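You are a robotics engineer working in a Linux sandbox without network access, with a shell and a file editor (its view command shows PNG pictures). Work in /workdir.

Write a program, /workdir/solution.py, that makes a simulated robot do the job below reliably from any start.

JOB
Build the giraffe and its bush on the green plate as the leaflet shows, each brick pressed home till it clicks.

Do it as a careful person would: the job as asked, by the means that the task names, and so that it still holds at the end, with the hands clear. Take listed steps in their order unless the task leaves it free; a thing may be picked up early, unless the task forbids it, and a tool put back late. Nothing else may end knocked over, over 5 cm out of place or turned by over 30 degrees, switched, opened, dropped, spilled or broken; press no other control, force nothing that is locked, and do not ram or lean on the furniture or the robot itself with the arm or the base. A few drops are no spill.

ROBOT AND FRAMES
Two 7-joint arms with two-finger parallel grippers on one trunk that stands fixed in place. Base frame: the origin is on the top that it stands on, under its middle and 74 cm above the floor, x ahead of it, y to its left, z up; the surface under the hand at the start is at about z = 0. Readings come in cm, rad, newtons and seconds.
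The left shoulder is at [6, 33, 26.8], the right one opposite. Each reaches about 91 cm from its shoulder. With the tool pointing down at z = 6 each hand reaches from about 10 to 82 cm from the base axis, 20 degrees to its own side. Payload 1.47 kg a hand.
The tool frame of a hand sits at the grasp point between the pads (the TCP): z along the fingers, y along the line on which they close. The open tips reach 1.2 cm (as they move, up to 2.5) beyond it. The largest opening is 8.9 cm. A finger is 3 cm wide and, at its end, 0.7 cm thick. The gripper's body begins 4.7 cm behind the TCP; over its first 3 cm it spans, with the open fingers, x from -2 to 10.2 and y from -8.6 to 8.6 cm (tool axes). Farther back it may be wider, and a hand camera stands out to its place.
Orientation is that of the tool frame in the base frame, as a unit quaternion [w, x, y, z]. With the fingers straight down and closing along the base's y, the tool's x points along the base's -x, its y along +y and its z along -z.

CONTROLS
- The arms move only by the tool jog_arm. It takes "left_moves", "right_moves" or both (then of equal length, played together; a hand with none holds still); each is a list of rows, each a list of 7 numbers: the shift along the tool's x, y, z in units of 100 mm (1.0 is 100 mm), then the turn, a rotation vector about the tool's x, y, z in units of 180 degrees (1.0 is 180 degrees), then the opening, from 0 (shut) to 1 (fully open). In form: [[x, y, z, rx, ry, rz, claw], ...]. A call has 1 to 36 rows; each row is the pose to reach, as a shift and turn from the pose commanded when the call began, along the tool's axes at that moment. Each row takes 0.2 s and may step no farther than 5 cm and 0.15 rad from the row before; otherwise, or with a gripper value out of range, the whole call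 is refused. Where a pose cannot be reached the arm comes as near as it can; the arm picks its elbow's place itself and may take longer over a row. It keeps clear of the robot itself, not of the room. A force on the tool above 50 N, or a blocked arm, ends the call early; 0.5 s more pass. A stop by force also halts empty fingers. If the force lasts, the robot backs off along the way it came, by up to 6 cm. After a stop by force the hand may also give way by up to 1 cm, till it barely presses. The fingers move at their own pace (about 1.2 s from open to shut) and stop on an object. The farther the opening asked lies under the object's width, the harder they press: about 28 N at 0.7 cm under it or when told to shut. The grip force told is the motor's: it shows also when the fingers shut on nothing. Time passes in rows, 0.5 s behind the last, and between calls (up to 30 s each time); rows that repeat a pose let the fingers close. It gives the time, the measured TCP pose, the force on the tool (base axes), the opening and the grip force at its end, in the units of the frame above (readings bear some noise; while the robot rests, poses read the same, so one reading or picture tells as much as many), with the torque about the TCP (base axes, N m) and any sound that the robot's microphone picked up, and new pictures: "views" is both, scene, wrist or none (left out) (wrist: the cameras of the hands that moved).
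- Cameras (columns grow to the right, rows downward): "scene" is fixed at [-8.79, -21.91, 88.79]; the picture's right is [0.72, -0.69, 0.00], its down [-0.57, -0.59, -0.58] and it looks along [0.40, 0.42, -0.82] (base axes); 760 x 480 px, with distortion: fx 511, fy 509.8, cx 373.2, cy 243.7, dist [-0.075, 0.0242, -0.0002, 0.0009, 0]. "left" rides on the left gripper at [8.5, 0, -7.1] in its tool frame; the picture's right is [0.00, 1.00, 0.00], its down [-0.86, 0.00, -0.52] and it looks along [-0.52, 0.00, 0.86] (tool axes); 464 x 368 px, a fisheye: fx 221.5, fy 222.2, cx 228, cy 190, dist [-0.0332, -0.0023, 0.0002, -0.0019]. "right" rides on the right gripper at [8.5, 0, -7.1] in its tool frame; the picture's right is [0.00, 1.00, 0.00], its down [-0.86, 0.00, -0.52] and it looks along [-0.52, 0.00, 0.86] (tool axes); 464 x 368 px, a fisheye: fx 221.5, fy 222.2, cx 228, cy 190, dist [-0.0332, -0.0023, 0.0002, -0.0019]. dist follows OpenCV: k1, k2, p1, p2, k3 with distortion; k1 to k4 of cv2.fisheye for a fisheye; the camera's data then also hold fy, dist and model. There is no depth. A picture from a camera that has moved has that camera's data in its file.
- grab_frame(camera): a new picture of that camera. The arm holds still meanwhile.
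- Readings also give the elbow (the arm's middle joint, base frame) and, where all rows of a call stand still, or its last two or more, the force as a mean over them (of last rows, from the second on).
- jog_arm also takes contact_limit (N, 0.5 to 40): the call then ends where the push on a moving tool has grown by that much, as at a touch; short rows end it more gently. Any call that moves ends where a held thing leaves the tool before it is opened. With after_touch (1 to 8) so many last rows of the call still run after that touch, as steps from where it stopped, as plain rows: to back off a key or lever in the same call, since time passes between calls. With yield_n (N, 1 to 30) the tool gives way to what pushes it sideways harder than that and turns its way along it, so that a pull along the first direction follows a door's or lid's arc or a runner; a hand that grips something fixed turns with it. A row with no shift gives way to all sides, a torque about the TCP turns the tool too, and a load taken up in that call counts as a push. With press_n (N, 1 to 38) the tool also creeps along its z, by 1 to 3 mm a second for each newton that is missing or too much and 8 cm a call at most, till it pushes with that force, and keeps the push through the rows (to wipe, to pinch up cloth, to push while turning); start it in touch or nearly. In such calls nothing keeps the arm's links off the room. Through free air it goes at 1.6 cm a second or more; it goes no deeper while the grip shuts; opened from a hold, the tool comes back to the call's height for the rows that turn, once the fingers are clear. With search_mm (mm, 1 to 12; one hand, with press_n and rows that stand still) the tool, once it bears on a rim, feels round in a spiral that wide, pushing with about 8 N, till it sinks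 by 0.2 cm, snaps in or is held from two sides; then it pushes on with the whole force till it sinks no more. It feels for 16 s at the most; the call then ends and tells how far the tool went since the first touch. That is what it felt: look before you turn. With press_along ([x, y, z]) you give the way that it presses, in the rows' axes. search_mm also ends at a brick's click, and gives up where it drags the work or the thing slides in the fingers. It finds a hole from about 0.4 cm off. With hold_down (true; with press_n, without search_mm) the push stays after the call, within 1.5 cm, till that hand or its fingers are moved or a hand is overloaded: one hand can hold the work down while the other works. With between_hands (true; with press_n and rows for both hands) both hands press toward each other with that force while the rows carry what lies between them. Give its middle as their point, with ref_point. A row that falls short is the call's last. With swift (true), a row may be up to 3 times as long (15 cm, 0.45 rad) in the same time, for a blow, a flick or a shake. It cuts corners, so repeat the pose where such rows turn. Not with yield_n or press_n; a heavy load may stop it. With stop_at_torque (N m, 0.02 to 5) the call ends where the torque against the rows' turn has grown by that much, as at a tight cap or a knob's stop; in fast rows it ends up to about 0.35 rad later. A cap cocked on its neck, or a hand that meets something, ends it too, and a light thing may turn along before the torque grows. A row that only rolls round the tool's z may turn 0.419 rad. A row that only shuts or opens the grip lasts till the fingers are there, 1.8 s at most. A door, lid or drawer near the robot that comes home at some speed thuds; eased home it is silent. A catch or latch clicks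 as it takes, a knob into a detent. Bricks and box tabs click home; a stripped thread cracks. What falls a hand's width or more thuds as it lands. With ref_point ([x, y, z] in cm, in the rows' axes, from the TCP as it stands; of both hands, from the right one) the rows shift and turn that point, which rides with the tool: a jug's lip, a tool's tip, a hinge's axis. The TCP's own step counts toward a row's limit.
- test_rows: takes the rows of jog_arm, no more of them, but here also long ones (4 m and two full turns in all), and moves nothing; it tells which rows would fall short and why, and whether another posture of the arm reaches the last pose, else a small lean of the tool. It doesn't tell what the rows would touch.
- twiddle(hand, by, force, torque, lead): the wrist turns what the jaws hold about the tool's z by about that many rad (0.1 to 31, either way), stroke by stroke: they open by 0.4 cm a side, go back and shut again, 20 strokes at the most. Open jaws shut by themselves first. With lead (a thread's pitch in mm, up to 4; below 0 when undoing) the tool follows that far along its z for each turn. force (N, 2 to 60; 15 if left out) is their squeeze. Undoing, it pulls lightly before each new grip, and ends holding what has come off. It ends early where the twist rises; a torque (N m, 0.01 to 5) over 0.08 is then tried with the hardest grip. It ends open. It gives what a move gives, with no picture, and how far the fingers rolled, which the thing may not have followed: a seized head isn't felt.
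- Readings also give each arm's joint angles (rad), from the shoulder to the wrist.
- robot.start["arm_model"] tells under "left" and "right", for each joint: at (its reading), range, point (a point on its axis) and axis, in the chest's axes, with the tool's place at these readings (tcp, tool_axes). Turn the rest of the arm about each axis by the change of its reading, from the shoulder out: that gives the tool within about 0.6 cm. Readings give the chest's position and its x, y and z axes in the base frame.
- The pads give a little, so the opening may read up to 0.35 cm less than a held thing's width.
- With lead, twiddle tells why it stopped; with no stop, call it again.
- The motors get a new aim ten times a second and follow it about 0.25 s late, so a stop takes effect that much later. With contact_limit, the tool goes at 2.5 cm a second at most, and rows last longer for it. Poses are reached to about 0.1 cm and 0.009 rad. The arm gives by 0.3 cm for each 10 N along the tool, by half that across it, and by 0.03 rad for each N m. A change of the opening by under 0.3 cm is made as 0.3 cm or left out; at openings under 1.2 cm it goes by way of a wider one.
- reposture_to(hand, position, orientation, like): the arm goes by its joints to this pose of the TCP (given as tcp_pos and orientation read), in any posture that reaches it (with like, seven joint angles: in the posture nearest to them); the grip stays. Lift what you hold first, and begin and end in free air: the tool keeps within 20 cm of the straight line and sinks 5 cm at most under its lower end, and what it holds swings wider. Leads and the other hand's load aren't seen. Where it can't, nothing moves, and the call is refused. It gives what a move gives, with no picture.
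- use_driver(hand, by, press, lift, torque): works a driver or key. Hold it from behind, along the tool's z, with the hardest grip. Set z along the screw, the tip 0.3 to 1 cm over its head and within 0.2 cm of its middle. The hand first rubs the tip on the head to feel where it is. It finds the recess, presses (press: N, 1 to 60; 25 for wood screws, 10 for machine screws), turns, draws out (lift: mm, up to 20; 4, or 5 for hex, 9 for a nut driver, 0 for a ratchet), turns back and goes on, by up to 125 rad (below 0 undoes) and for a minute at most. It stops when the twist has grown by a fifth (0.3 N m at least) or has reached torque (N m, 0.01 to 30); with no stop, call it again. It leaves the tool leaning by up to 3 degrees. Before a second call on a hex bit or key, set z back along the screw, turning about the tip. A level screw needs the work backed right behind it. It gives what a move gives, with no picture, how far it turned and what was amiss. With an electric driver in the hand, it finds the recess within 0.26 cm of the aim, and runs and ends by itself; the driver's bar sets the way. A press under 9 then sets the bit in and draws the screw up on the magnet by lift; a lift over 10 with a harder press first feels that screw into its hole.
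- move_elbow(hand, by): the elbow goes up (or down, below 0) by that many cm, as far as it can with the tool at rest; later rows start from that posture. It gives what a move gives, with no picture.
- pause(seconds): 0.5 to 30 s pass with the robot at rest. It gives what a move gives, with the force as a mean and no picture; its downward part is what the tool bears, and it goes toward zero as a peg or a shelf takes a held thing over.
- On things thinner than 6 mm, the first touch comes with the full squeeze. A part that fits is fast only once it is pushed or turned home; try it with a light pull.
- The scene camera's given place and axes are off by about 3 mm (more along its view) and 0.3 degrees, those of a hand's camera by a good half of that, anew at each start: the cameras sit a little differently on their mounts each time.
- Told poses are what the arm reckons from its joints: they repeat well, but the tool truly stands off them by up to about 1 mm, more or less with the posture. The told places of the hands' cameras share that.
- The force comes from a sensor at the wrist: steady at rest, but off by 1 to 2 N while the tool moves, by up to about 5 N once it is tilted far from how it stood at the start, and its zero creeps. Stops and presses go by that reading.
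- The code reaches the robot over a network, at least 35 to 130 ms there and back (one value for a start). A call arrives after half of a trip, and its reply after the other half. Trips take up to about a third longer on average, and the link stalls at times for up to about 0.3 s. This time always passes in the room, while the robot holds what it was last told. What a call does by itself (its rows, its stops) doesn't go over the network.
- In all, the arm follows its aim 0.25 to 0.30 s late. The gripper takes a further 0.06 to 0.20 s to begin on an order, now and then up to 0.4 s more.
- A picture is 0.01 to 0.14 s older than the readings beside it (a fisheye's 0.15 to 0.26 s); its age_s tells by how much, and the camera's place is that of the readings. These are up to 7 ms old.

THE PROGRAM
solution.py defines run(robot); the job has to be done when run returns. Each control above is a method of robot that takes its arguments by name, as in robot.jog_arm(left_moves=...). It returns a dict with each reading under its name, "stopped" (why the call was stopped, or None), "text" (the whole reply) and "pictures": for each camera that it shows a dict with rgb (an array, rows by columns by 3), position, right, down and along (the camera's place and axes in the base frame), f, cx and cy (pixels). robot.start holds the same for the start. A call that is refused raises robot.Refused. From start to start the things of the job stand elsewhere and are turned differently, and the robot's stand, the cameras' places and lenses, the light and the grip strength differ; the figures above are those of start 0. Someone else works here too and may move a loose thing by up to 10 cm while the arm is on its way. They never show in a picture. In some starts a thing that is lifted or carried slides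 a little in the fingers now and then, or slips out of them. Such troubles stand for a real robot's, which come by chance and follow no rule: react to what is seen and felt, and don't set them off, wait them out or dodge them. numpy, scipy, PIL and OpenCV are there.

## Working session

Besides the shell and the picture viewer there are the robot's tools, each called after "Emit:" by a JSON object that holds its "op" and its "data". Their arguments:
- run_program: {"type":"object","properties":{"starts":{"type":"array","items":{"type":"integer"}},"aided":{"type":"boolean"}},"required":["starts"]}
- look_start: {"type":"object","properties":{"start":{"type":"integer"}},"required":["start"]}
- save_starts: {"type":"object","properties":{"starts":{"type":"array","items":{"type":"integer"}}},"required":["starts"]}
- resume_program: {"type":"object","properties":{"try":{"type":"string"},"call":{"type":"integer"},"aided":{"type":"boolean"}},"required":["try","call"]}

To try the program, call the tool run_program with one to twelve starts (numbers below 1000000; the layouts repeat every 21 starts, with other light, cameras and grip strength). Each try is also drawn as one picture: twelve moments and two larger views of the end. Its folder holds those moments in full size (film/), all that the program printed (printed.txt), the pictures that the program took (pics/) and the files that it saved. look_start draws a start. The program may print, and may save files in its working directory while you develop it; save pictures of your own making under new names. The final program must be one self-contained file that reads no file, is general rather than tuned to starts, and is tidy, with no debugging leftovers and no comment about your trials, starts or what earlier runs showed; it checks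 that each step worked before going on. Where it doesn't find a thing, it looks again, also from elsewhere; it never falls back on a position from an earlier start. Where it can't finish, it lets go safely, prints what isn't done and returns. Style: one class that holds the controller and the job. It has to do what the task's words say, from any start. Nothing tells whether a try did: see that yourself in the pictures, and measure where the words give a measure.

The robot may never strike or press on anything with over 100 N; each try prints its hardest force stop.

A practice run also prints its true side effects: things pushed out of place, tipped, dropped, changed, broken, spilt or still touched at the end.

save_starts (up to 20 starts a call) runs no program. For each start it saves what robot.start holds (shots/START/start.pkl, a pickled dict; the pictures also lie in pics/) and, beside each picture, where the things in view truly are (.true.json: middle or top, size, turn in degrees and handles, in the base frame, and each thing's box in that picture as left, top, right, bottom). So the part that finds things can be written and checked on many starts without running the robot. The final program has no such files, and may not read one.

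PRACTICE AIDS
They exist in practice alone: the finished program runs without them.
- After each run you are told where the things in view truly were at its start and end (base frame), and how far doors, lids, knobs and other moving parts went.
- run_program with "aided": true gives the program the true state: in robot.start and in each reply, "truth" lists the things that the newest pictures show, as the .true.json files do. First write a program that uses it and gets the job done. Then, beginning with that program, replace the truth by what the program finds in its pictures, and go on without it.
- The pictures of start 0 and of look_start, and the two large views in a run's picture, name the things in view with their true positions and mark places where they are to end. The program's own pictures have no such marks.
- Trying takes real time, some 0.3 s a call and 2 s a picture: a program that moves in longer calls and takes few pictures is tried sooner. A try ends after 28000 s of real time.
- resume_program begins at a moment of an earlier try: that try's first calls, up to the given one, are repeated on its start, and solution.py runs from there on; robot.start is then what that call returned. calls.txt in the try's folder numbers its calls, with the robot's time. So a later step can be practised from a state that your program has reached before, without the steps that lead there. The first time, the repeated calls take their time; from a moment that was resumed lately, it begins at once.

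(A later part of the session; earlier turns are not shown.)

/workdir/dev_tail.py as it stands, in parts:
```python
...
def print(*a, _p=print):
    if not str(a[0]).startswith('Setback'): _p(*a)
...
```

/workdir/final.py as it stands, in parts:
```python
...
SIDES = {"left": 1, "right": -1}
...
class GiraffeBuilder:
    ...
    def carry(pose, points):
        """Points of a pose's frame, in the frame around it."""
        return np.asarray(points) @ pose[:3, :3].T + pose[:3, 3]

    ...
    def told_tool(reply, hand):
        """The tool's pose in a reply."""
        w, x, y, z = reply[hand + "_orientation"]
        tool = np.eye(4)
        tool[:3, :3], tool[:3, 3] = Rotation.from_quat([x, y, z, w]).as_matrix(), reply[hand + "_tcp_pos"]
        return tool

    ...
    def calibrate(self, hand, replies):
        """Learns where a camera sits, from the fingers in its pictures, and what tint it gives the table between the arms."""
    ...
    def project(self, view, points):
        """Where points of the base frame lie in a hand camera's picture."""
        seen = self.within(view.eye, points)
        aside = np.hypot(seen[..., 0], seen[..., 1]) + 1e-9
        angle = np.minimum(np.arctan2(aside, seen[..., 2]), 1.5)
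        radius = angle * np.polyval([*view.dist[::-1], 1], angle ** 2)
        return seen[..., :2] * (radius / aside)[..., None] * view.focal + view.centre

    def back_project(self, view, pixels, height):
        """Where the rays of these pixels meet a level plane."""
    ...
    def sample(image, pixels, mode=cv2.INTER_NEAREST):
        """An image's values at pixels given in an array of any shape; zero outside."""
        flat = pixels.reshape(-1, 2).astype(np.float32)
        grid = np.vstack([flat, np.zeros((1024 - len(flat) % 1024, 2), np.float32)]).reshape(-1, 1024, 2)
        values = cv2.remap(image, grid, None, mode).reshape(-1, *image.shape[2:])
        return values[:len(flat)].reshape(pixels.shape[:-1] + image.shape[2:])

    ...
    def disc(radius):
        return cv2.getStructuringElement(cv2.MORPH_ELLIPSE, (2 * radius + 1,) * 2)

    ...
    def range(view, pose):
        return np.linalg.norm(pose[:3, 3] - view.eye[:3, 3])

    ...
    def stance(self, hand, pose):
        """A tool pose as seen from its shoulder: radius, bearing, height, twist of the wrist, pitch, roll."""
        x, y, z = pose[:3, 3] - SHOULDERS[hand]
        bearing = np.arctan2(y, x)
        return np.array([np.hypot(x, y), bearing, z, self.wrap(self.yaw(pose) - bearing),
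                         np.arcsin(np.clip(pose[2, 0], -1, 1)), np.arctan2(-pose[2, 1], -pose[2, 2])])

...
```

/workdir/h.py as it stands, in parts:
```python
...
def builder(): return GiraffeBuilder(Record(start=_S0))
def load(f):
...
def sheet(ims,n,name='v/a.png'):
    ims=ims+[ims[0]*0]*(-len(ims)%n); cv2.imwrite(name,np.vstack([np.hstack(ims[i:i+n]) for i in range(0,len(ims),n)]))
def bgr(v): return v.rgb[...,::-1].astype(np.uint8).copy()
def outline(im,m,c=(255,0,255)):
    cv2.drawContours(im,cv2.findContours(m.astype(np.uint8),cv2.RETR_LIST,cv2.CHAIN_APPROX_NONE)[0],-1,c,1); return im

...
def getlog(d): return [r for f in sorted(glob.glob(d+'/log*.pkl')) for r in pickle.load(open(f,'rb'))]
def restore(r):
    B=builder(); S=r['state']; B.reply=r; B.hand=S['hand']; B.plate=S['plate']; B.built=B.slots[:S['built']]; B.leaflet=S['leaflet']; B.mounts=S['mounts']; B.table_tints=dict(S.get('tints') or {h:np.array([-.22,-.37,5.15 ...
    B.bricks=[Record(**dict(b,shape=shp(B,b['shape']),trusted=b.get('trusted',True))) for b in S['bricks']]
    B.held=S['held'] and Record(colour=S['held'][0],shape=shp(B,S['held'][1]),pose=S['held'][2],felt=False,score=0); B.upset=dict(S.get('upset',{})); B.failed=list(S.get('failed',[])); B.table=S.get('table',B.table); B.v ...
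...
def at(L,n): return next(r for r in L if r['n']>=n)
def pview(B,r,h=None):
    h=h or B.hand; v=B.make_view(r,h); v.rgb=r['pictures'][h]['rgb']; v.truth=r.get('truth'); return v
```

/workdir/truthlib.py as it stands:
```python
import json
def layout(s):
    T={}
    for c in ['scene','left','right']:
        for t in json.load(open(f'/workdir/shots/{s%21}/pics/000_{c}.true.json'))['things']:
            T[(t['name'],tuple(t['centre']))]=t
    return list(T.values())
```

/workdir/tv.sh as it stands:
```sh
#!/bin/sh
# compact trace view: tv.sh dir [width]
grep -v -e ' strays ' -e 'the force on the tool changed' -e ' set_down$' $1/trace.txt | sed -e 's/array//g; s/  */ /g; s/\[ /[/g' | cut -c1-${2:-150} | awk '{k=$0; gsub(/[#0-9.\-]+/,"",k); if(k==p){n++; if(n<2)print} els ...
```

Emit:
{"op": "run_program", "data": {"starts": [254,203,21,208,213,218,220,227], "aided": true}}

```text
start 254: the program ran to its end; ended at 2105 s after 1372 calls; force stops 0; side effects: none; picture: runs/027_start254/film.png
truly, at the start (base frame, cm): green base plate middle [27.7, 13.6, 0.5], turned 28.0 degrees; brown two-by-two brick middle [22.4, 37.3, 1.2], turned 130.0 degrees; brown two-by-two brick middle [30.5, 52.4, 1.2], turned -93.0 degrees; light green round brick middle [27.6, 46.3, 1.2], turned 20.0 degrees; yellow two-by-two brick middle [32.7, 27.1, 1.2], turned 90.0 degrees; yellow two-by-two brick middle [42.2, 44.7, 1.2], turned 11.0 degrees; yellow two-by-six brick middle [18.3, -2.5, 1.2], turned 32.0 degrees; yellow two-by-two sloped brick middle [42.3, 36.6, 1.2], turned 24.0 degrees; orange two-by-two brick middle [43.1, 30.6, 1.2], turned 146.0 degrees; yellow two-by-two brick middle [22.1, 42.8, 1.2], turned -85.0 degrees; yellow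 two-by-two sloped brick middle [23.2, 31.7, 1.2], turned 8.0 degrees; orange two-by-two brick middle [30.6, 33.5, 1.2], turned 108.0 degrees; yellow two-by-two brick middle [30.4, 40.3, 1.2], turned 57.0 degrees; orange two-by-two brick middle [14.0, 40.4, 1.2], turned -34.0 degrees; yellow two-by-three brick middle [20.1, -9.9, 1.2], turned -8.0 degrees; yellow two-by-three sloped brick middle [29.1, -0.4, 1.2], turned 27.0 degrees
truly, at the end (base frame, cm): green base plate middle [27.5, 15.3, 0.5], turned 26.0 degrees; brown two-by-two brick middle [25.3, 12.5, 1.8], turned -64.0 degrees; brown two-by-two brick middle [31.0, 15.2, 1.8], turned -154.0 degrees; light green round brick middle [26.1, 18.2, 1.8], turned -64.0 degrees; yellow two-by-two brick middle [31.0, 15.3, 3.7], turned 116.0 degrees; yellow two-by-two brick middle [25.3, 12.5, 3.7], turned -64.0 degrees; yellow two-by-six brick middle [28.2, 13.9, 5.7], turned 26.0 degrees; yellow two-by-two sloped brick middle [31.0, 15.3, 7.6], turned 26.0 degrees; orange two-by-two brick middle [25.3, 12.5, 9.5], turned 116.0 degrees; yellow two-by-two brick middle [25.3, 12.5, 11.4], turned 116.0 degrees; yellow two-by-two sloped brick middle [28.1, 13.9, 9.5], turned 26.0 degrees; orange two-by-two brick middle [28.2, 13.9, 7.6], turned 116.0 degrees; yellow two-by-two brick middle [25.3, 12.5, 7.6], turned 26.0 degrees; orange two-by-two brick middle [25.3, 12.5, 13.3], turned -154.0 degrees; yellow two-by-three brick middle [24.5, 12.2, 15.3], turned 26.0 degrees; yellow two-by-three sloped brick middle [24.5, 12.2, 17.2], turned -154.0 degrees
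The giraffe and its bush are built.
END built 17 calls 1372 t 2104.9 cpu 248 setbacks 8

start 203: the program ran to its end; ended at 1251 s after 877 calls; force stops 0; side effects: none; picture: runs/027_start203/film.png
truly, at the start (base frame, cm): green base plate middle [31.8, 16.9, 0.5], turned 160.0 degrees; brown two-by-two brick middle [17.4, 49.7, 1.2], turned 112.0 degrees; brown two-by-two brick middle [30.8, 57.0, 1.2], turned -151.0 degrees; light green round brick middle [28.6, 34.4, 1.2], turned -174.0 degrees; yellow two-by-two brick middle [41.5, 37.6, 1.2], turned 106.0 degrees; yellow two-by-two brick middle [42.5, 49.5, 1.2], turned 176.0 degrees; yellow two-by-six brick middle [25.8, -12.5, 1.2], turned 116.0 degrees; yellow two-by-two sloped brick middle [35.4, 38.2, 1.2], turned -80.0 degrees; orange two-by-two brick middle [35.9, 50.0, 1.2], turned 167.0 degrees; yellow two-by-two brick middle [24.3, 46.0, 1.2], turned -106.0 degrees; yellow two-by-two sloped brick middle [16.5, 32.8, 1.2], turned 112.0 degrees; orange two-by-two brick middle [29.7, 43.6, 1.2], turned -95.0 degrees; yellow two-by-two brick middle [29.9, 50.9, 1.2], turned -90.0 degrees; orange two-by-two brick middle [17.1, 42.6, 1.2], turned 140.0 degrees; yellow two-by-three brick middle [18.0, 4.5, 1.2], turned 120.0 degrees; yellow two-by-three sloped brick middle [27.9, -1.0, 1.2], turned 62.0 degrees
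truly, at the end (base frame, cm): green base plate middle [29.8, 17.8, 0.5], turned 154.0 degrees; brown two-by-two brick middle [27.6, 20.6, 1.8], turned 64.0 degrees; brown two-by-two brick middle [33.3, 17.8, 1.8], turned 154.0 degrees; light green round brick middle [28.3, 14.9, 1.8], turned 154.0 degrees; yellow two-by-two brick middle [33.3, 17.8, 11.4], turned 154.0 degrees; yellow two-by-two brick middle [33.3, 17.8, 3.7], turned 64.0 degrees; yellow two-by-six brick middle [30.5, 19.2, 5.7], turned 154.0 degrees; yellow two-by-two sloped brick middle [27.6, 20.6, 7.6], turned 154.0 degrees; orange two-by-two brick middle [33.3, 17.8, 9.5], turned 64.0 degrees; yellow two-by-two brick middle [33.3, 17.8, 7.6], turned 64.0 degrees; yellow two-by-two sloped brick middle [30.5, 19.2, 9.5], turned 154.0 degrees; orange two-by-two brick middle [30.5, 19.2, 7.6], turned 154.0 degrees; yellow two-by-two brick middle [27.6, 20.6, 3.7], turned -116.0 degrees; orange two-by-two brick middle [33.3, 17.8, 13.3], turned 64.0 degrees; yellow two-by-three brick middle [34.0, 17.4, 15.3], turned 154.0 degrees; yellow two-by-three sloped brick middle [34.0, 17.4, 17.2], turned -26.0 degrees
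cast
The giraffe and its bush are built.
END built 17 calls 877 t 1250.5 cpu 106 setbacks 7

start 21: the program ran to its end; ended at 1145 s after 778 calls; force stops 0; side effects: none; picture: runs/027_start21/film.png
truly, at the start (base frame, cm): green base plate middle [26.1, 19.9, 0.5], turned 152.0 degrees; brown two-by-two brick middle [16.4, 32.9, 1.2], turned -40.0 degrees; brown two-by-two brick middle [28.5, 46.0, 1.2], turned -93.0 degrees; light green round brick middle [29.9, 33.8, 1.2], turned 169.0 degrees; yellow two-by-two brick middle [39.1, 31.9, 1.2], turned -3.0 degrees; yellow two-by-two brick middle [42.3, 50.7, 1.2], turned 166.0 degrees; yellow two-by-six brick middle [19.1, -7.5, 1.2], turned -89.0 degrees; yellow two-by-two sloped brick middle [41.8, 43.5, 1.2], turned -170.0 degrees; orange two-by-two brick middle [36.5, 48.8, 1.2], turned 171.0 degrees; yellow two-by-two brick middle [22.5, 46.0, 1.2], turned -88.0 degrees; yellow two-by-two sloped brick middle [16.8, 44.7, 1.2], turned 144.0 degrees; orange two-by-two brick middle [30.0, 39.0, 1.2], turned -91.0 degrees; yellow two-by-two brick middle [30.2, 54.4, 1.2], turned 101.0 degrees; orange two-by-two brick middle [14.6, 53.4, 1.2], turned 12.0 degrees; yellow two-by-three brick middle [14.9, 5.8, 1.2], turned -21.0 degrees; yellow two-by-three sloped brick middle [28.3, 2.1, 1.2], turned -2.0 degrees
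truly, at the end (base frame, cm): green base plate middle [27.9, 20.1, 0.5], turned 163.0 degrees; brown two-by-two brick middle [31.4, 20.7, 1.8], turned 73.0 degrees; brown two-by-two brick middle [25.3, 22.5, 1.8], turned -107.0 degrees; light green round brick middle [26.9, 17.0, 1.8], turned 73.0 degrees; yellow two-by-two brick middle [31.4, 20.7, 7.6], turned -107.0 degrees; yellow two-by-two brick middle [31.4, 20.7, 3.7], turned 73.0 degrees; yellow two-by-six brick middle [28.3, 21.6, 5.7], turned -17.0 degrees; yellow two-by-two sloped brick middle [25.3, 22.5, 7.6], turned 163.0 degrees; orange two-by-two brick middle [31.4, 20.7, 9.5], turned 73.0 degrees; yellow two-by-two brick middle [31.4, 20.7, 11.4], turned -107.0 degrees; yellow two-by-two sloped brick middle [28.3, 21.6, 9.5], turned 163.0 degrees; orange two-by-two brick middle [28.3, 21.6, 7.6], turned -107.0 degrees; yellow two-by-two brick middle [25.3, 22.5, 3.7], turned 73.0 degrees; orange two-by-two brick middle [31.4, 20.7, 13.3], turned -107.0 degrees; yellow two-by-three brick middle [32.1, 20.4, 15.3], turned -17.0 degrees; yellow two-by-three sloped brick middle [32.1, 20.4, 17.2], turned -17.0 degrees
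The giraffe and its bush are built.
END built 17 calls 778 t 1144.5 cpu 79 setbacks 6

start 208: the program ran to its end; ended at 1164 s after 789 calls; force stops 6, the hardest at 62 N; side effects: giraffe is still touched; picture: runs/027_start208/film.png
truly, at the start (base frame, cm): green base plate middle [22.9, -21.0, 0.5], turned -171.0 degrees; brown two-by-two brick middle [12.1, -2.7, 1.2], turned 32.0 degrees; brown two-by-two brick middle [23.8, 6.2, 1.2], turned -90.0 degrees; light green round brick middle [24.5, -6.5, 1.2], turned -180.0 degrees; yellow two-by-two brick middle [34.7, -2.6, 1.2], turned 90.0 degrees; yellow two-by-two brick middle [37.9, 8.4, 1.2], turned -27.0 degrees; yellow two-by-six brick middle [17.7, -43.0, 1.2], turned -89.0 degrees; yellow two-by-two sloped brick middle [37.7, 3.1, 1.2], turned 177.0 degrees; orange two-by-two brick middle [30.9, 4.6, 1.2], turned 42.0 degrees; yellow two-by-two brick middle [18.9, 12.1, 1.2], turned -90.0 degrees; yellow two-by-two sloped brick middle [18.9, -2.9, 1.2], turned 119.0 degrees; orange two-by-two brick middle [25.7, -1.4, 1.2], turned -136.0 degrees; yellow two-by-two brick middle [16.3, 17.2, 1.2], turned 13.0 degrees; orange two-by-two brick middle [16.8, 4.2, 1.2], turned 5.0 degrees; yellow two-by-three brick middle [9.3, -44.2, 1.2], turned 117.0 degrees; yellow two-by-three sloped brick middle [25.6, -44.4, 1.2], turned -100.0 degrees
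truly, at the end (base frame, cm): green base plate middle [30.3, -22.1, 0.5], turned 177.0 degrees; brown two-by-two brick middle [33.5, -20.7, 1.8], turned -3.0 degrees; brown two-by-two brick middle [27.1, -20.4, 1.8], turned 87.0 degrees; light green round brick middle [30.1, -25.3, 1.8], turned 87.0 degrees; yellow two-by-two brick middle [34.7, -2.6, 1.2], turned 90.0 degrees; yellow two-by-two brick middle [27.1, -20.4, 3.7], turned 87.0 degrees; yellow two-by-six brick middle [30.3, -20.5, 5.7], turned -3.0 degrees; yellow two-by-two sloped brick middle [11.0, 75.3, 33.4], turned -97.0 degrees; orange two-by-two brick middle [30.9, 4.6, 1.2], turned 42.0 degrees; yellow two-by-two brick middle [33.5, -20.7, 3.7], turned 177.0 degrees; yellow two-by-two sloped brick middle [27.3, -20.4, 8.0], turned 179.0 degrees; orange two-by-two brick middle [25.7, -1.4, 1.2], turned -136.0 degrees; yellow two-by-two brick middle [16.3, 17.2, 1.2], turned 13.0 degrees; orange two-by-two brick middle [16.8, 4.2, 1.2], turned 5.0 degrees; yellow two-by-three brick middle [9.3, -44.2, 1.2], turned 117.0 degrees; yellow two-by-three sloped brick middle [25.3, -44.9, 1.2], turned -93.0 degrees
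Not built: brick 7, the yellow 2x2 slope
Not built: brick 8, the orange 2x2
Not built: brick 9, the yellow 2x2
Not built: brick 10, the yellow 2x2 slope
Not built: brick 11, the orange 2x2
Not built: brick 12, the yellow 2x2
Not built: brick 13, the orange 2x2
Not built: brick 14, the yellow 2x3
Not built: brick 15, the yellow 2x3 slope
Not built: brick 16, the brown 1x1 round
Not built: brick 17, the brown 1x1 round
END built 6 calls 789 t 1164.3 cpu 146 setbacks 15

start 213: the program ran to its end; ended at 3201 s after 2018 calls; force stops 0; side effects: none; picture: runs/027_start213/film.png
truly, at the start (base frame, cm): green base plate middle [27.6, 20.7, 0.5], turned -99.0 degrees; brown two-by-two brick middle [16.3, 49.8, 1.2], turned 158.0 degrees; brown two-by-two brick middle [30.3, 38.9, 1.2], turned 139.0 degrees; light green round brick middle [29.9, 33.2, 1.2], turned -171.0 degrees; yellow two-by-two brick middle [41.5, 32.4, 1.2], turned 115.0 degrees; yellow two-by-two brick middle [41.5, 48.6, 1.2], turned -165.0 degrees; yellow two-by-six brick middle [27.1, -4.0, 1.2], turned -174.0 degrees; yellow two-by-two sloped brick middle [42.1, 41.4, 1.2], turned -100.0 degrees; orange two-by-two brick middle [34.1, 46.2, 1.2], turned 159.0 degrees; yellow two-by-two brick middle [22.3, 50.2, 1.2], turned -97.0 degrees; yellow two-by-two sloped brick middle [19.8, 40.8, 1.2], turned 127.0 degrees; orange two-by-two brick middle [23.9, 56.0, 1.2], turned -50.0 degrees; yellow two-by-two brick middle [28.8, 48.5, 1.2], turned -99.0 degrees; orange two-by-two brick middle [24.2, 34.3, 1.2], turned -157.0 degrees; yellow two-by-three brick middle [15.7, -0.6, 1.2], turned 77.0 degrees; yellow two-by-three sloped brick middle [31.2, 5.8, 1.2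], turned 19.0 degrees
truly, at the end (base frame, cm): green base plate middle [27.3, 20.8, 0.5], turned -98.0 degrees; brown two-by-two brick middle [28.4, 17.4, 1.8], turned 82.0 degrees; brown two-by-two brick middle [29.3, 23.7, 1.8], turned 82.0 degrees; light green round brick middle [24.1, 21.2, 1.8], turned 172.0 degrees; yellow two-by-two brick middle [41.5, 32.4, 1.2], turned 115.0 degrees; yellow two-by-two brick middle [29.3, 23.7, 3.7], turned 172.0 degrees; yellow two-by-six brick middle [28.8, 20.6, 5.7], turned -98.0 degrees; yellow two-by-two sloped brick middle [26.3, -8.6, 0.6], turned -64.0 degrees; orange two-by-two brick middle [34.1, 46.3, 1.2], turned 160.0 degrees; yellow two-by-two brick middle [28.4, 17.4, 3.7], turned 172.0 degrees; yellow two-by-two sloped brick middle [21.4, 52.9, 1.2], turned 135.0 degrees; orange two-by-two brick middle [23.9, 56.0, 1.2], turned -50.0 degrees; yellow two-by-two brick middle [28.8, 48.8, 1.2], turned -97.0 degrees; orange two-by-two brick middle [24.2, 34.3, 1.2], turned -157.0 degrees; yellow two-by-three brick middle [15.7, -0.6, 1.2], turned 77.0 degrees; yellow two-by-three sloped brick middle [31.2, 5.8, 1.2], turned 19.0 degrees
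END built 6 calls 2019 t 3201.2 cpu 319 setbacks 6

start 218: the program ran to its end; ended at 1354 s after 840 calls; force stops 0; side effects: none; picture: runs/027_start218/film.png
truly, at the start (base frame, cm): green base plate middle [25.9, 21.3, 0.5], turned 103.0 degrees; brown two-by-two brick middle [15.2, 43.3, 1.2], turned -9.0 degrees; brown two-by-two brick middle [22.5, 45.1, 1.2], turned -97.0 degrees; light green round brick middle [23.1, 32.6, 1.2], turned -172.0 degrees; yellow two-by-two brick middle [34.8, 38.4, 1.2], turned 119.0 degrees; yellow two-by-two brick middle [29.2, 55.2, 1.2], turned -94.0 degrees; yellow two-by-six brick middle [18.9, -11.8, 1.2], turned 173.0 degrees; yellow two-by-two sloped brick middle [38.8, 46.9, 1.2], turned -38.0 degrees; orange two-by-two brick middle [30.4, 47.4, 1.2], turned -155.0 degrees; yellow two-by-two brick middle [17.9, 53.0, 1.2], turned -57.0 degrees; yellow two-by-two sloped brick middle [10.0, 40.8, 1.2], turned 79.0 degrees; orange two-by-two brick middle [24.0, 39.7, 1.2], turned -89.0 degrees; yellow two-by-two brick middle [24.1, 56.2, 1.2], turned -2.0 degrees; orange two-by-two brick middle [17.1, 35.7, 1.2], turned -77.0 degrees; yellow two-by-three brick middle [18.7, -3.4, 1.2], turned 134.0 degrees; yellow two-by-three sloped brick middle [30.0, 4.8, 1.2], turned 127.0 degrees
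truly, at the end (base frame, cm): green base plate middle [27.5, 22.3, 0.5], turned 100.0 degrees; brown two-by-two brick middle [29.6, 19.4, 1.8], turned 10.0 degrees; brown two-by-two brick middle [28.5, 25.7, 1.8], turned -170.0 degrees; light green round brick middle [24.3, 21.7, 1.8], turned -80.0 degrees; yellow two-by-two brick middle [28.5, 25.7, 3.7], turned 100.0 degrees; yellow two-by-two brick middle [29.6, 19.4, 7.6], turned -170.0 degrees; yellow two-by-six brick middle [29.0, 22.5, 5.7], turned -80.0 degrees; yellow two-by-two sloped brick middle [28.5, 25.7, 7.6], turned 100.0 degrees; orange two-by-two brick middle [29.0, 22.5, 7.6], turned 100.0 degrees; yellow two-by-two brick middle [29.6, 19.4, 3.7], turned -170.0 degrees; yellow two-by-two sloped brick middle [29.0, 22.5, 9.5], turned 100.0 degrees; orange two-by-two brick middle [29.6, 19.4, 9.5], turned -170.0 degrees; yellow two-by-two brick middle [29.6, 19.4, 11.4], turned -80.0 degrees; orange two-by-two brick middle [29.6, 19.4, 13.3], turned -170.0 degrees; yellow two-by-three brick middle [29.7, 18.6, 15.3], turned 100.0 degrees; yellow two-by-three sloped brick middle [29.7, 18.6, 17.2], turned -80.0 degrees
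The giraffe and its bush are built.
END built 17 calls 840 t 1353.6 cpu 146 setbacks 10

start 220: the program ran to its end; ended at 686 s after 536 calls; force stops 3, the hardest at 55 N; side effects: none; picture: runs/027_start220/film.png
truly, at the start (base frame, cm): green base plate middle [20.6, -17.7, 0.5], turned -73.0 degrees; brown two-by-two brick middle [8.4, 6.3, 1.2], turned -54.0 degrees; brown two-by-two brick middle [24.8, 5.5, 1.2], turned 61.0 degrees; light green round brick middle [23.9, -5.9, 1.2], turned -177.0 degrees; yellow two-by-two brick middle [36.0, -6.9, 1.2], turned -73.0 degrees; yellow two-by-two brick middle [33.2, 2.4, 1.2], turned 178.0 degrees; yellow two-by-six brick middle [22.1, -52.9, 1.2], turned -33.0 degrees; yellow two-by-two sloped brick middle [31.2, 8.2, 1.2], turned 42.0 degrees; orange two-by-two brick middle [38.9, 8.2, 1.2], turned -4.0 degrees; yellow two-by-two brick middle [15.1, 9.5, 1.2], turned -77.0 degrees; yellow two-by-two sloped brick middle [9.9, -1.4, 1.2], turned -165.0 degrees; orange two-by-two brick middle [24.2, -0.2, 1.2], turned -92.0 degrees; yellow two-by-two brick middle [13.5, 15.7, 1.2], turned -92.0 degrees; orange two-by-two brick middle [15.8, 1.2, 1.2], turned -42.0 degrees; yellow two-by-three brick middle [15.3, -37.4, 1.2], turned -53.0 degrees; yellow two-by-three sloped brick middle [25.0, -37.3, 1.2], turned -6.0 degrees
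truly, at the end (base frame, cm): green base plate middle [26.6, -17.7, 0.5], turned -73.0 degrees; brown two-by-two brick middle [39.9, 22.1, 1.2], turned -159.0 degrees; brown two-by-two brick middle [25.9, -21.2, 1.8], turned 17.0 degrees; light green round brick middle [29.6, -16.8, 1.8], turned 107.0 degrees; yellow two-by-two brick middle [36.0, -6.9, 1.2], turned -73.0 degrees; yellow two-by-two brick middle [33.5, 2.1, 1.2], turned 176.0 degrees; yellow two-by-six brick middle [22.1, -52.9, 1.2], turned -33.0 degrees; yellow two-by-two sloped brick middle [31.3, 8.3, 1.2], turned 43.0 degrees; orange two-by-two brick middle [39.2, 8.3, 1.2], turned -5.0 degrees; yellow two-by-two brick middle [14.4, 9.7, 1.2], turned -79.0 degrees; yellow two-by-two sloped brick middle [9.9, -1.4, 1.2], turned -165.0 degrees; orange two-by-two brick middle [24.2, -0.2, 1.2], turned -92.0 degrees; yellow two-by-two brick middle [13.5, 15.7, 1.2], turned -92.0 degrees; orange two-by-two brick middle [15.8, 1.2, 1.2], turned -42.0 degrees; yellow two-by-three brick middle [15.3, -37.4, 1.2], turned -53.0 degrees; yellow two-by-three sloped brick middle [25.0, -37.3, 1.2], turned -6.0 degrees
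Not built: brick 3, the brown 2x2
Not built: brick 4, the yellow 2x2
Not built: brick 5, the yellow 2x2
Not built: brick 6, the yellow 2x6
Not built: brick 7, the yellow 2x2 slope
Not built: brick 8, the orange 2x2
Not built: brick 9, the yellow 2x2
Not built: brick 10, the yellow 2x2 slope
Not built: brick 11, the orange 2x2
Not built: brick 12, the yellow 2x2
Not built: brick 13, the orange 2x2
Not built: brick 14, the yellow 2x3
Not built: brick 15, the yellow 2x3 slope
Not built: brick 16, the brown 1x1 round
Not built: brick 17, the brown 1x1 round
END built 2 calls 536 t 685.5 cpu 38 setbacks 8

start 227: the program ran to its end; ended at 1171 s after 813 calls; force stops 0; side effects: none; picture: runs/027_start227/film.png
truly, at the start (base frame, cm): green base plate middle [21.3, 20.0, 0.5], turned -164.0 degrees; brown two-by-two brick middle [11.7, 40.5, 1.2], turned -41.0 degrees; brown two-by-two brick middle [23.2, 45.9, 1.2], turned -89.0 degrees; light green round brick middle [22.9, 31.9, 1.2], turned -120.0 degrees; yellow two-by-two brick middle [31.8, 34.5, 1.2], turned -1.0 degrees; yellow two-by-two brick middle [38.4, 48.9, 1.2], turned 159.0 degrees; yellow two-by-six brick middle [22.5, 5.8, 1.2], turned 54.0 degrees; yellow two-by-two sloped brick middle [38.3, 37.8, 1.2], turned -173.0 degrees; orange two-by-two brick middle [29.5, 50.4, 1.2], turned -177.0 degrees; yellow two-by-two brick middle [19.1, 51.3, 1.2], turned -90.0 degrees; yellow two-by-two sloped brick middle [15.9, 33.6, 1.2], turned -43.0 degrees; orange two-by-two brick middle [22.9, 39.6, 1.2], turned 114.0 degrees; yellow two-by-two brick middle [23.9, 53.8, 1.2], turned -86.0 degrees; orange two-by-two brick middle [12.5, 51.6, 1.2], turned -45.0 degrees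; yellow two-by-three brick middle [9.7, 4.7, 1.2], turned -171.0 degrees; yellow two-by-three sloped brick middle [26.7, -6.2, 1.2], turned 66.0 degrees
truly, at the end (base frame, cm): green base plate middle [26.1, 19.1, 0.5], turned -167.0 degrees; brown two-by-two brick middle [28.8, 21.4, 1.8], turned -77.0 degrees; brown two-by-two brick middle [22.6, 20.0, 1.8], turned 13.0 degrees; light green round brick middle [26.8, 16.0, 1.8], turned -77.0 degrees; yellow two-by-two brick middle [22.6, 20.0, 3.7], turned -76.0 degrees; yellow two-by-two brick middle [28.8, 21.4, 3.7], turned 104.0 degrees; yellow two-by-six brick middle [25.7, 20.7, 5.7], turned -167.0 degrees; yellow two-by-two sloped brick middle [22.6, 20.0, 7.6], turned -166.0 degrees; orange two-by-two brick middle [28.8, 21.5, 13.3], turned -77.0 degrees; yellow two-by-two brick middle [28.8, 21.4, 7.6], turned -77.0 degrees; yellow two-by-two sloped brick middle [25.7, 20.7, 9.5], turned -167.0 degrees; orange two-by-two brick middle [28.8, 21.4, 9.5], turned -167.0 degrees; yellow two-by-two brick middle [28.8, 21.5, 11.4], turned -167.0 degrees; orange two-by-two brick middle [25.7, 20.7, 7.6], turned -77.0 degrees; yellow two-by-three brick middle [29.5, 21.6, 15.3], turned -166.0 degrees; yellow two-by-three sloped brick middle [29.5, 21.6, 17.2], turned 14.0 degrees
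The giraffe and its bush are built.
END built 17 calls 813 t 1171.0 cpu 80 setbacks 8
```

```bash
cd /workdir && ./tv.sh runs/027_start220 175 | grep -v -e ' aim ' -e ' rub ' -e ' press ' -e ' touch ' | head -70
```

```text
#10 survey plate [20.62 -17.68] 106 leaflet [42.5 -21.5] ['b1x1 round', 'b1x1 round', 'b2x2', 'b2x2?', 'b2x2?', 'l2x2 round', 'o2x2', 'o2x2', 'o2x2', 'y2x2', 'y2x2', 'y2x2', '
 #10 shift_plate from [20.62 -17.68] 106
 #28 shifted to [26.67 -17.62] 107
#28 t63.6 cpu7 STEP 0 lime 2x2 round
 #32 move right l2x2 round [23.95 -5.95 0. ] tilt0.0 m2.05 rg19 r32 psi37 p-0 gap4.7 cost2.8 r29 psi-17 p-0
 #49 plug travel 0.42 clicks 1 bias [0. 0.]
#51 t96.8 cpu9 STEP 1 brown 2x2
 #55 move right b2x2 [24.85 5.46 0. ] tilt0.0 m2.12 rg19 r43 psi-4 p0 gap4.7 cost0.2 r23 psi-14 p0
 #73 plug travel 0.40 clicks 1 bias [0. 0.]
#75 t130.1 cpu10 STEP 2 brown 2x2
 #75 look_at [19.97 50.62 0. ] (30,)
 #87 look_at [17. 42.41 0. ] (30,)
   ...x3
 #112 move left b2x2 [8.28 6.27 0. ] tilt0.0 m2.01 rg19 r27 psi121 p-15 gap4.7 cost19.6 ROUGH [-0.26 0. 0. ]
 #120 t193.4 None ['heard: thud'] [18.85 8.6 23.66] F [-0.4, -0.1, -0.1] gap 4.07
 #120 FORCED SLIP brown 2x2 at [17.93 8.4 23.63]
!! #121 move: RuntimeError('the brick has slipped out of the fingers')
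 #121 RECOVER
 #124 gather {('brown', '2x2'): ([18.86, 8.61, 0. ])}
 #124 look_at [18.86 8.61 0. ] (24, 30, 35)
 #128 look_at [32.53 26.65 0. ] (12, 20, 30)
 #140 move left b2x2/1 [36.29 11.46 0.03] tilt0.0 m1.93 rg19 r38 psi-14 p-25 gap4.7 cost19.8 ROUGH [0.99 0.12 0.04]
 #151 t233.1 stopped in row 6 (left hand): the force on the tool passed its limit at 50 N (the readings are from after the [] [31.39 19.61 9.56] F [-1.7, -0.8, 3.8] gap 3.15
!! #151 move: RuntimeError('the left hand did not get through: stopped in row 6 (left hand): the force on the tool passed its limit at 50 N (the readings are from after the st
 #151 RECOVER
 #159 t242.8 stopped in row 6 (left hand): the force on the tool passed its limit at 50 N (the readings are from after the [] [31.38 19.59 9.8 ] F [0.4, -2.2, -0.5] gap 4.07
 #159 FORCED SLIP brown 2x2/1 at [31.33 19.61 10.21]
!! #160 move: RuntimeError('the brick has slipped out of the fingers')
 #160 RECOVER
 #163 gather {('brown', '2x2'): ([31.39, 19.61, 0. ])}
 #163 look_at [25.65 12.62 0. ] (12, 20, 30)
#171 t258.5 cpu18 STEP 2 brown 2x2
 #173 move left b2x2 [25.57 12.66 0. ] tilt0.0 m2.02 rg19 r28 psi29 p0 gap4.7 cost0.8 r51 psi-4 p0
 #180 FORCED SLIP brown 2x2 at [27.16 3.91 9.57]
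!! #181 move: RuntimeError('the brick has slipped out of the fingers')
 #181 RECOVER
#194 survey plate [26.57 -17.6 ] 106 leaflet [43. -22.] ['b1x1 round', 'b1x1 round', 'b2x2', 'b2x2?', 'o2x2', 'o2x2', 'o2x2', 'y2x2', 'y2x2', 'y2x2', 'y2x2', 'y2x2 slope', 'y2
 #194 gather {('brown', '2x2'): ([27.23, 0.81, 0. ])}
 #194 look_at [18.16 46.82 0.03] (12, 20, 30)
 #202 look_at [28.09 11.24 0.02] (12, 20, 30)
 #210 move left b2x2/2 [28.01 11.32 0.05] tilt0.0 m2.16 rg20 r30 psi-14 p20 gap4.7 cost25.9 ROUGH [-0.58 0.63 0. ]
 #223 FORCED SLIP brown 2x2/2 at [28.21 17.34 10.14]
!! #224 move: RuntimeError('the brick has slipped out of the fingers')
 #224 RECOVER
 #227 gather {('brown', '2x2'): ([28.18, 17.33, 0. ])}
 #233 move left b2x2/1 [26.48 14.62 0.02] tilt0.0 m1.95 rg20 r29 psi38 p-33 gap4.7 cost23.8 ROUGH [0.99 0.01 0. ]
 test: left hand would fall short: row 8, 9, 10, 11, 12, 13, 14 (row 8: joint 6, 7 at its end (1 is at the shoulder); short by 0.4 cm and 0.122 rad; another 
 #242 nohover left r27 psi-100 p57 [27.45 16.03 3.07]
 #245 FORCED SLIP brown 2x2/1 at [32.04 16.15 10.74]
!! #246 move: RuntimeError('the brick has slipped out of the fingers')
 #246 RECOVER
 #249 gather {('brown', '2x2'): ([32.19, 15.94, 0. ])}
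 #249 look_at [43.37 11.48 0.04] (12, 20, 30)
 #264 move left b2x2/1 [43.36 11.53 0.01] tilt0.0 m1.99 rg19 r42 psi125 p-33 gap4.7 cost24.1 ROUGH [0.99 0. 0. ]
 test: left hand would fall short: row 1, 2, 3, 4, 5, 6, 7, 8, 9, 10, 11, 12, 13, 14 (row 1: joint 6, 7 at its end (1 is at the shoulder); short by 0.0 cm an
 #279 nohover left r29 psi-137 p57 [27.92 13.61 3.05]
 test: left hand would fall short: row 2, 3, 4, 5, 6, 7, 8, 9 (row 2: joint 6, 7 at its end (1 is at the shoulder); short by 1.2 cm and 0.14 rad; another pos
 #281 nohover left r26 psi-99 p57 [25.64 15.68 3.05]
 test: left hand would fall short: row 1, 2, 3, 4, 5, 6, 7, 8, 9, 10, 11, 12, 13, 14 (row 1: joint 6, 7 at its end (1 is at the shoulder); short by 0.2 cm an
 #286 nohover left r28 psi-137 p57 [26.43 13.47 3.05]
 test: left hand would fall short: row 1, 2, 3, 4, 5, 6, 7, 8, 9 (row 1: joint 6, 7 at its end (1 is at the shoulder); short by 0.8 cm and 0.105 rad; another
 #288 nohover left r27 psi-99 p57 [25.72 14.09 3.05]
 test: left hand would fall short: row 1, 2, 3, 4, 5, 6, 7, 8, 9, 10, 11, 12, 13, 14 (row 1: joint 6, 7 at its end (1 is at the shoulder); short by 0.3 cm an
 #290 nohover left r29 psi-137 p57 [26.42 11.84 3.05]
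 test: left hand would fall short: row 1, 2, 3, 4, 5, 6, 7, 8, 9 (row 1: joint 6, 7 at its end (1 is at the shoulder); short by 0.6 cm and 0.105 rad; another
 #292 nohover left r28 psi-99 p57 [25.79 12.49 3.05]
 test: left hand would fall short: row 1, 2, 3, 4, 5, 6, 7, 8, 9, 10, 11, 12, 13, 14 (row 1: joint 6, 7 at its end (1 is at the shoulder); short by 0.1 cm an
 #294 nohover left r29 psi-137 p57 [27.92 13.61 3.05]
 test: left hand would fall short: row 1, 2, 3, 4, 5, 6, 7, 8 (row 1: joint 6, 7 at its end (1 is at the shoulder); short by 1.1 cm and 0.105 rad; another po
 #296 nohover left r26 psi-99 p57 [25.64 15.68 3.05]
```

```bash
cd /workdir && ls runs/027_start220/film runs/027_start220/pics | head -20 | tr '\n' ' '; python - <<'EOF'
from h import *
L=getlog('runs/027_start220')
for n in range(146,153):
    r=at(L,n)
    if 'left_tcp_pos' in r and r['n']==n: B=restore(r); T=B.told_tool(r,'left'); print(n,r['call'],T[:3,3],np.degrees(B.stance('left',T)[[1,3,4]]).round(),'wrist',B.carry(T,[0,0,-27]).round(),r['left_elbow'],r['left_joint angles'],r['left_force'])
print(at(L,151)['text'][:600])
a=cv2.imread('shots/220/pics/000_scene.png'); F=sorted(glob.glob('runs/027_start220/film/*')); 
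ims=[a]+[cv2.resize(cv2.imread(f),(760,480)) for f in (F[3],F[4],F[-1])]; print(F[3],F[4]); sheet(ims,2)
EOF
```

```text
runs/027_start220/film: 00_0s.png 01_25s.png 02_68s.png 03_93s.png 04_117s.png 05_165s.png 06_207s.png 07_288s.png 08_360s.png 09_448s.png 10_618s.png 11_686s.png  runs/027_start220/pics: 000_left.json 000_left.png 000_right.json 000_right.png 000_scene.json 146 jog_arm [38.05  9.81 10.61] [-36. -21.   0.] wrist [38. 10. 38.] [9.31, 31.0, 56.3] [0.86, -0.047, -0.237, 2.482, -0.012, 0.709, -0.353] [-0.1, 0.0, -0.4]
148 jog_arm [31.36 19.61 10.3 ] [ -28. -111.   14.] wrist [36. 24. 36.] [4.51, 41.79, 55.2] [1.011, -0.421, -0.696, 2.763, -0.059, 0.822, -1.998] [-0.5, -0.3, -0.3]
149 move_elbow [31.37 19.62 10.29] [ -28. -110.   14.] wrist [36. 24. 36.] [3.81, 40.1, 55.59] [0.885, -0.384, -0.564, 2.763, 0.028, 0.822, -2.065] [0.3, -0.6, -0.7]
151 jog_arm [31.39 19.61  9.56] [ -28. -111.   53.] wrist [47. 34. 26.] [16.0, 26.81, 54.09] [0.909, 0.272, -0.897, 2.388, 0.73, 1.492, -2.89] [-1.7, -0.8, 3.8]
152 jog_arm [35.15 23.1  15.99] [ -19. -120.   53.] wrist [51. 37. 32.] [15.5, 28.91, 54.71] [0.826, 0.22, -0.937, 2.213, 0.607, 1.676, -2.813] [0.2, -2.0, -0.8]
clock: 233.1
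left_tcp_pos: [31.39, 19.61, 9.56]
left_orientation: [-0.416, -0.319, 0.837, -0.16]
left_force: [-1.7, -0.8, 3.8]
left_wrist_torque: [0.35, -0.61, 0.06]
left_finger_gap: 3.15
left_gripper_force: 27.9
left_joint angles: [0.909, 0.272, -0.897, 2.388, 0.73, 1.492, -2.89]
left_elbow: [16.0, 26.81, 54.09]
right_tcp_pos: [11.12, -74.64, 37.04]
right_orientation: [0.001, 0.75, -0.662, 0.001]
right_force: [0.1, 0.2, -0.1]
right_wrist_torque: [-0.01, 0.02, 0.0]
right_finger_gap: 3.97
right_gripper_force: 0.1
right_joint angles: [-0.641, -0.262, -0.688, 1.838, -0.166, 1.506, 0.147]
right_el
runs/027_start220/film/03_93s.png runs/027_start220/film/04_117s.png
```

View /workdir/v/a.png

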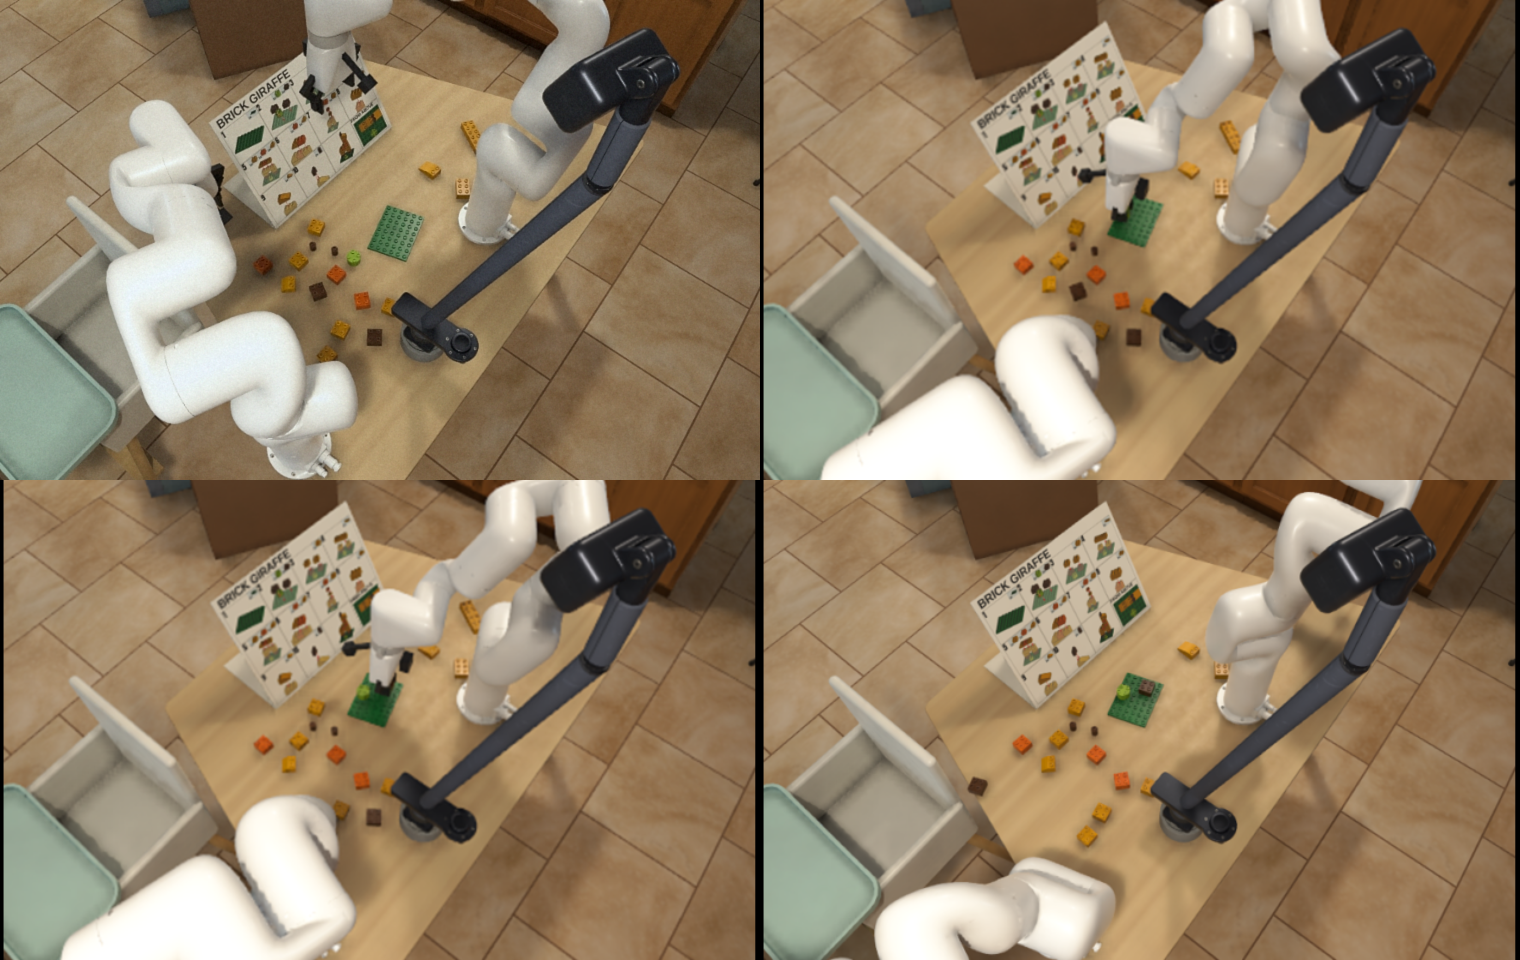

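```bash
cd /workdir && cat > tv3.py <<'EOF'
from h import *
def sviews(d):
    L=pickle.load(open(d+'/log00.pkl','rb')); r0=next(r for r in L if r['state']['leaflet'] is not None); B=builder()
    R=[(h,r) for r in L if r['n']<r0['n'] and r['call']=='jog_arm' for h in ('left','right') if h in r['pictures']]
    for h in SIDES: B.calibrate(h,[r for k,r in R if k==h])
    B.leaflet=r0['state']['leaflet']; B.table=r0['state']['table']
    return B,[(h,pview(B,r,h)) for h,r in R]
if __name__=='__main__':
    ims=[]
    for d in ('runs/027_start220','runs/027_start213'):
        B,V=sviews(d); ims+=[outline(bgr(v),v.colours['pale']) for h,v in V if h=='left']
        print([v.eye[:3,3].round() for h,v in V if h=='left'])
    sheet(ims,4)
EOF
python tv3.py
```

```text
[array([30., -5., 39.]), array([47., 16., 39.]), array([49., 46., 39.]), array([30., 70., 39.])]
[array([30., -4., 39.]), array([47., 16., 39.]), array([48., 46., 39.]), array([30., 70., 39.])]
```

View /workdir/v/a.png

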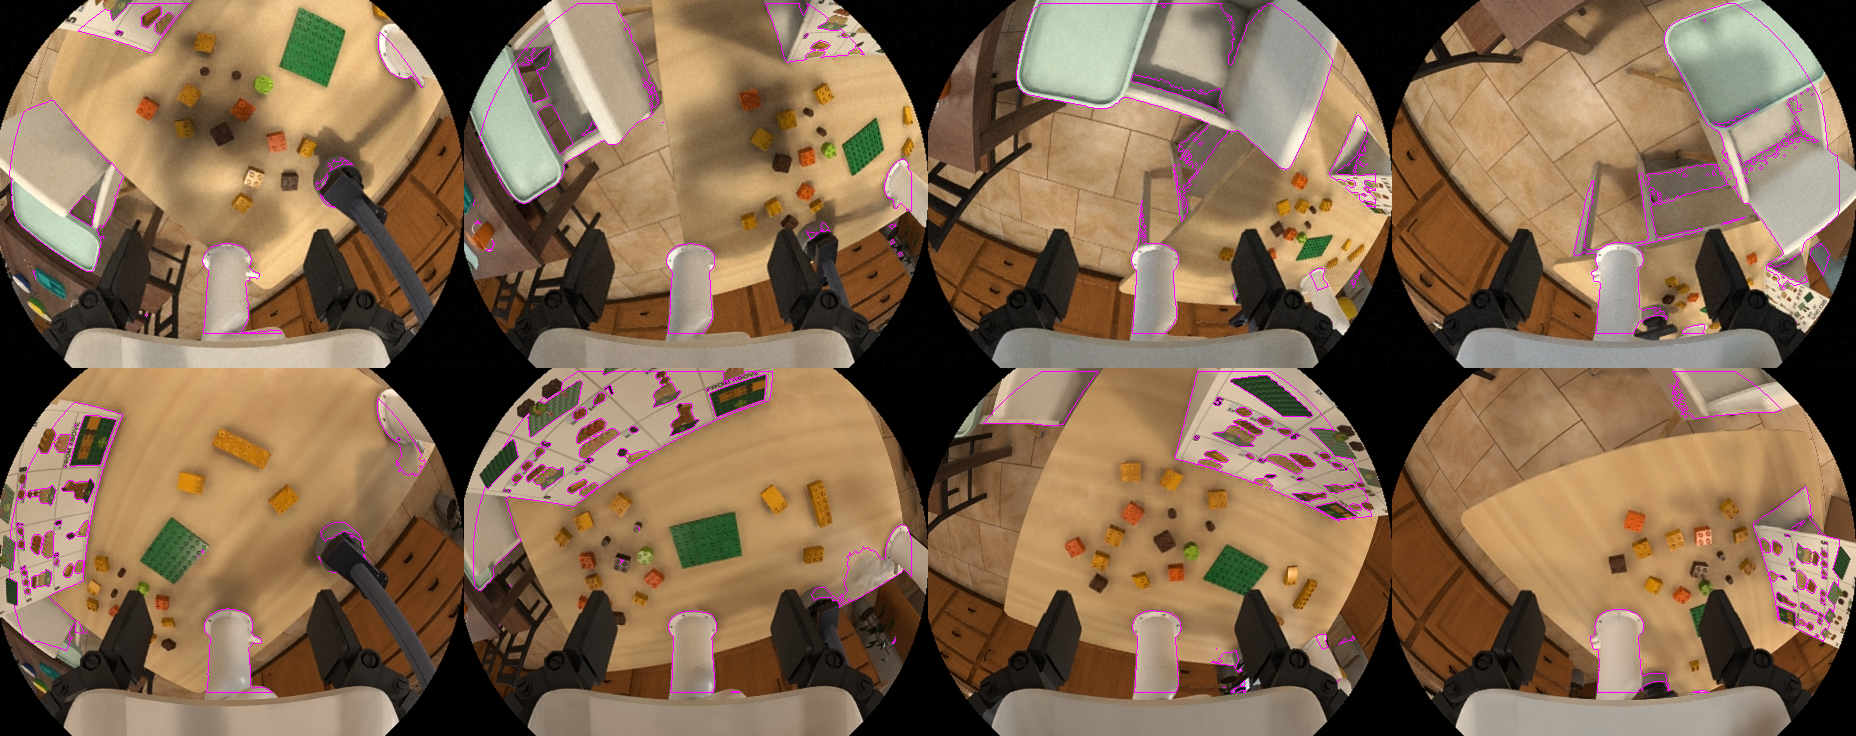

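```bash
cd /workdir && cat > tv4.py <<'EOF'
from tv3 import *
B,V=sviews('runs/027_start220'); W=[v for h,v in V if h=='left']
A=np.zeros((3,3)); b=np.zeros(3)
for v,px in zip(W,[(75,219),(148,142),(359,167),(403,255)]):
    d=B.back_project(v,np.array(px,float),0)-v.eye[:3,3]; d/=np.linalg.norm(d); M=np.eye(3)-np.outer(d,d); A+=M; b+=M@v.eye[:3,3]
print('top corner',np.linalg.solve(A,b))
ims=[]
for d in ('runs/027_start220','runs/027_start208','runs/027_start213','runs/027_start254','runs/027_start203','runs/027_start227'):
    B,V=sviews(d)
    G=np.stack(np.meshgrid(np.arange(14,86,2.),np.arange(-80,90,2.),np.arange(1,30,2.),indexing='ij'),-1); pale=np.zeros(G.shape[:3]); seen=pale.copy()
    for h,v in V:
        px=B.project(v,G.reshape(-1,3)); near=np.linalg.norm(G-v.eye[:3,3],axis=3)<70
        P=cv2.morphologyEx(v.colours['pale']|v.colours['green'],cv2.MORPH_CLOSE,B.disc(4))
        c=(B.sample(v.clear,px)>.5).reshape(seen.shape)&near; seen+=c; pale+=c*(B.sample(P,px)>.5).reshape(seen.shape)
    occ=(seen>=2)&(pale==seen); H=(occ*G[...,2]).max(2)
    im=cv2.applyColorMap(np.uint8(H*8.5),cv2.COLORMAP_JET); im[H==0]=255; im[(seen>=2).sum(2)==0]=200; im=cv2.resize(im[::-1,::-1],None,fx=7,fy=7,interpolation=cv2.INTER_NEAREST).copy()
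    for x,y in B.table: cv2.circle(im,(int((89-y)*3.5),int((85-x)*3.5)),3,(0,0,0),-1)
    for y in (-40,0,40,80): cv2.putText(im,str(y),(int((89-y)*3.5),12),0,.4,(0,0,0),1)
    for x in (20,40,60): cv2.putText(im,str(x),(570,int((85-x)*3.5)),0,.4,(0,0,0),1)
    ims.append(im)
sheet(ims,2)
EOF
python tv4.py
```

```text
top corner [43.519 26.669 16.265]
```

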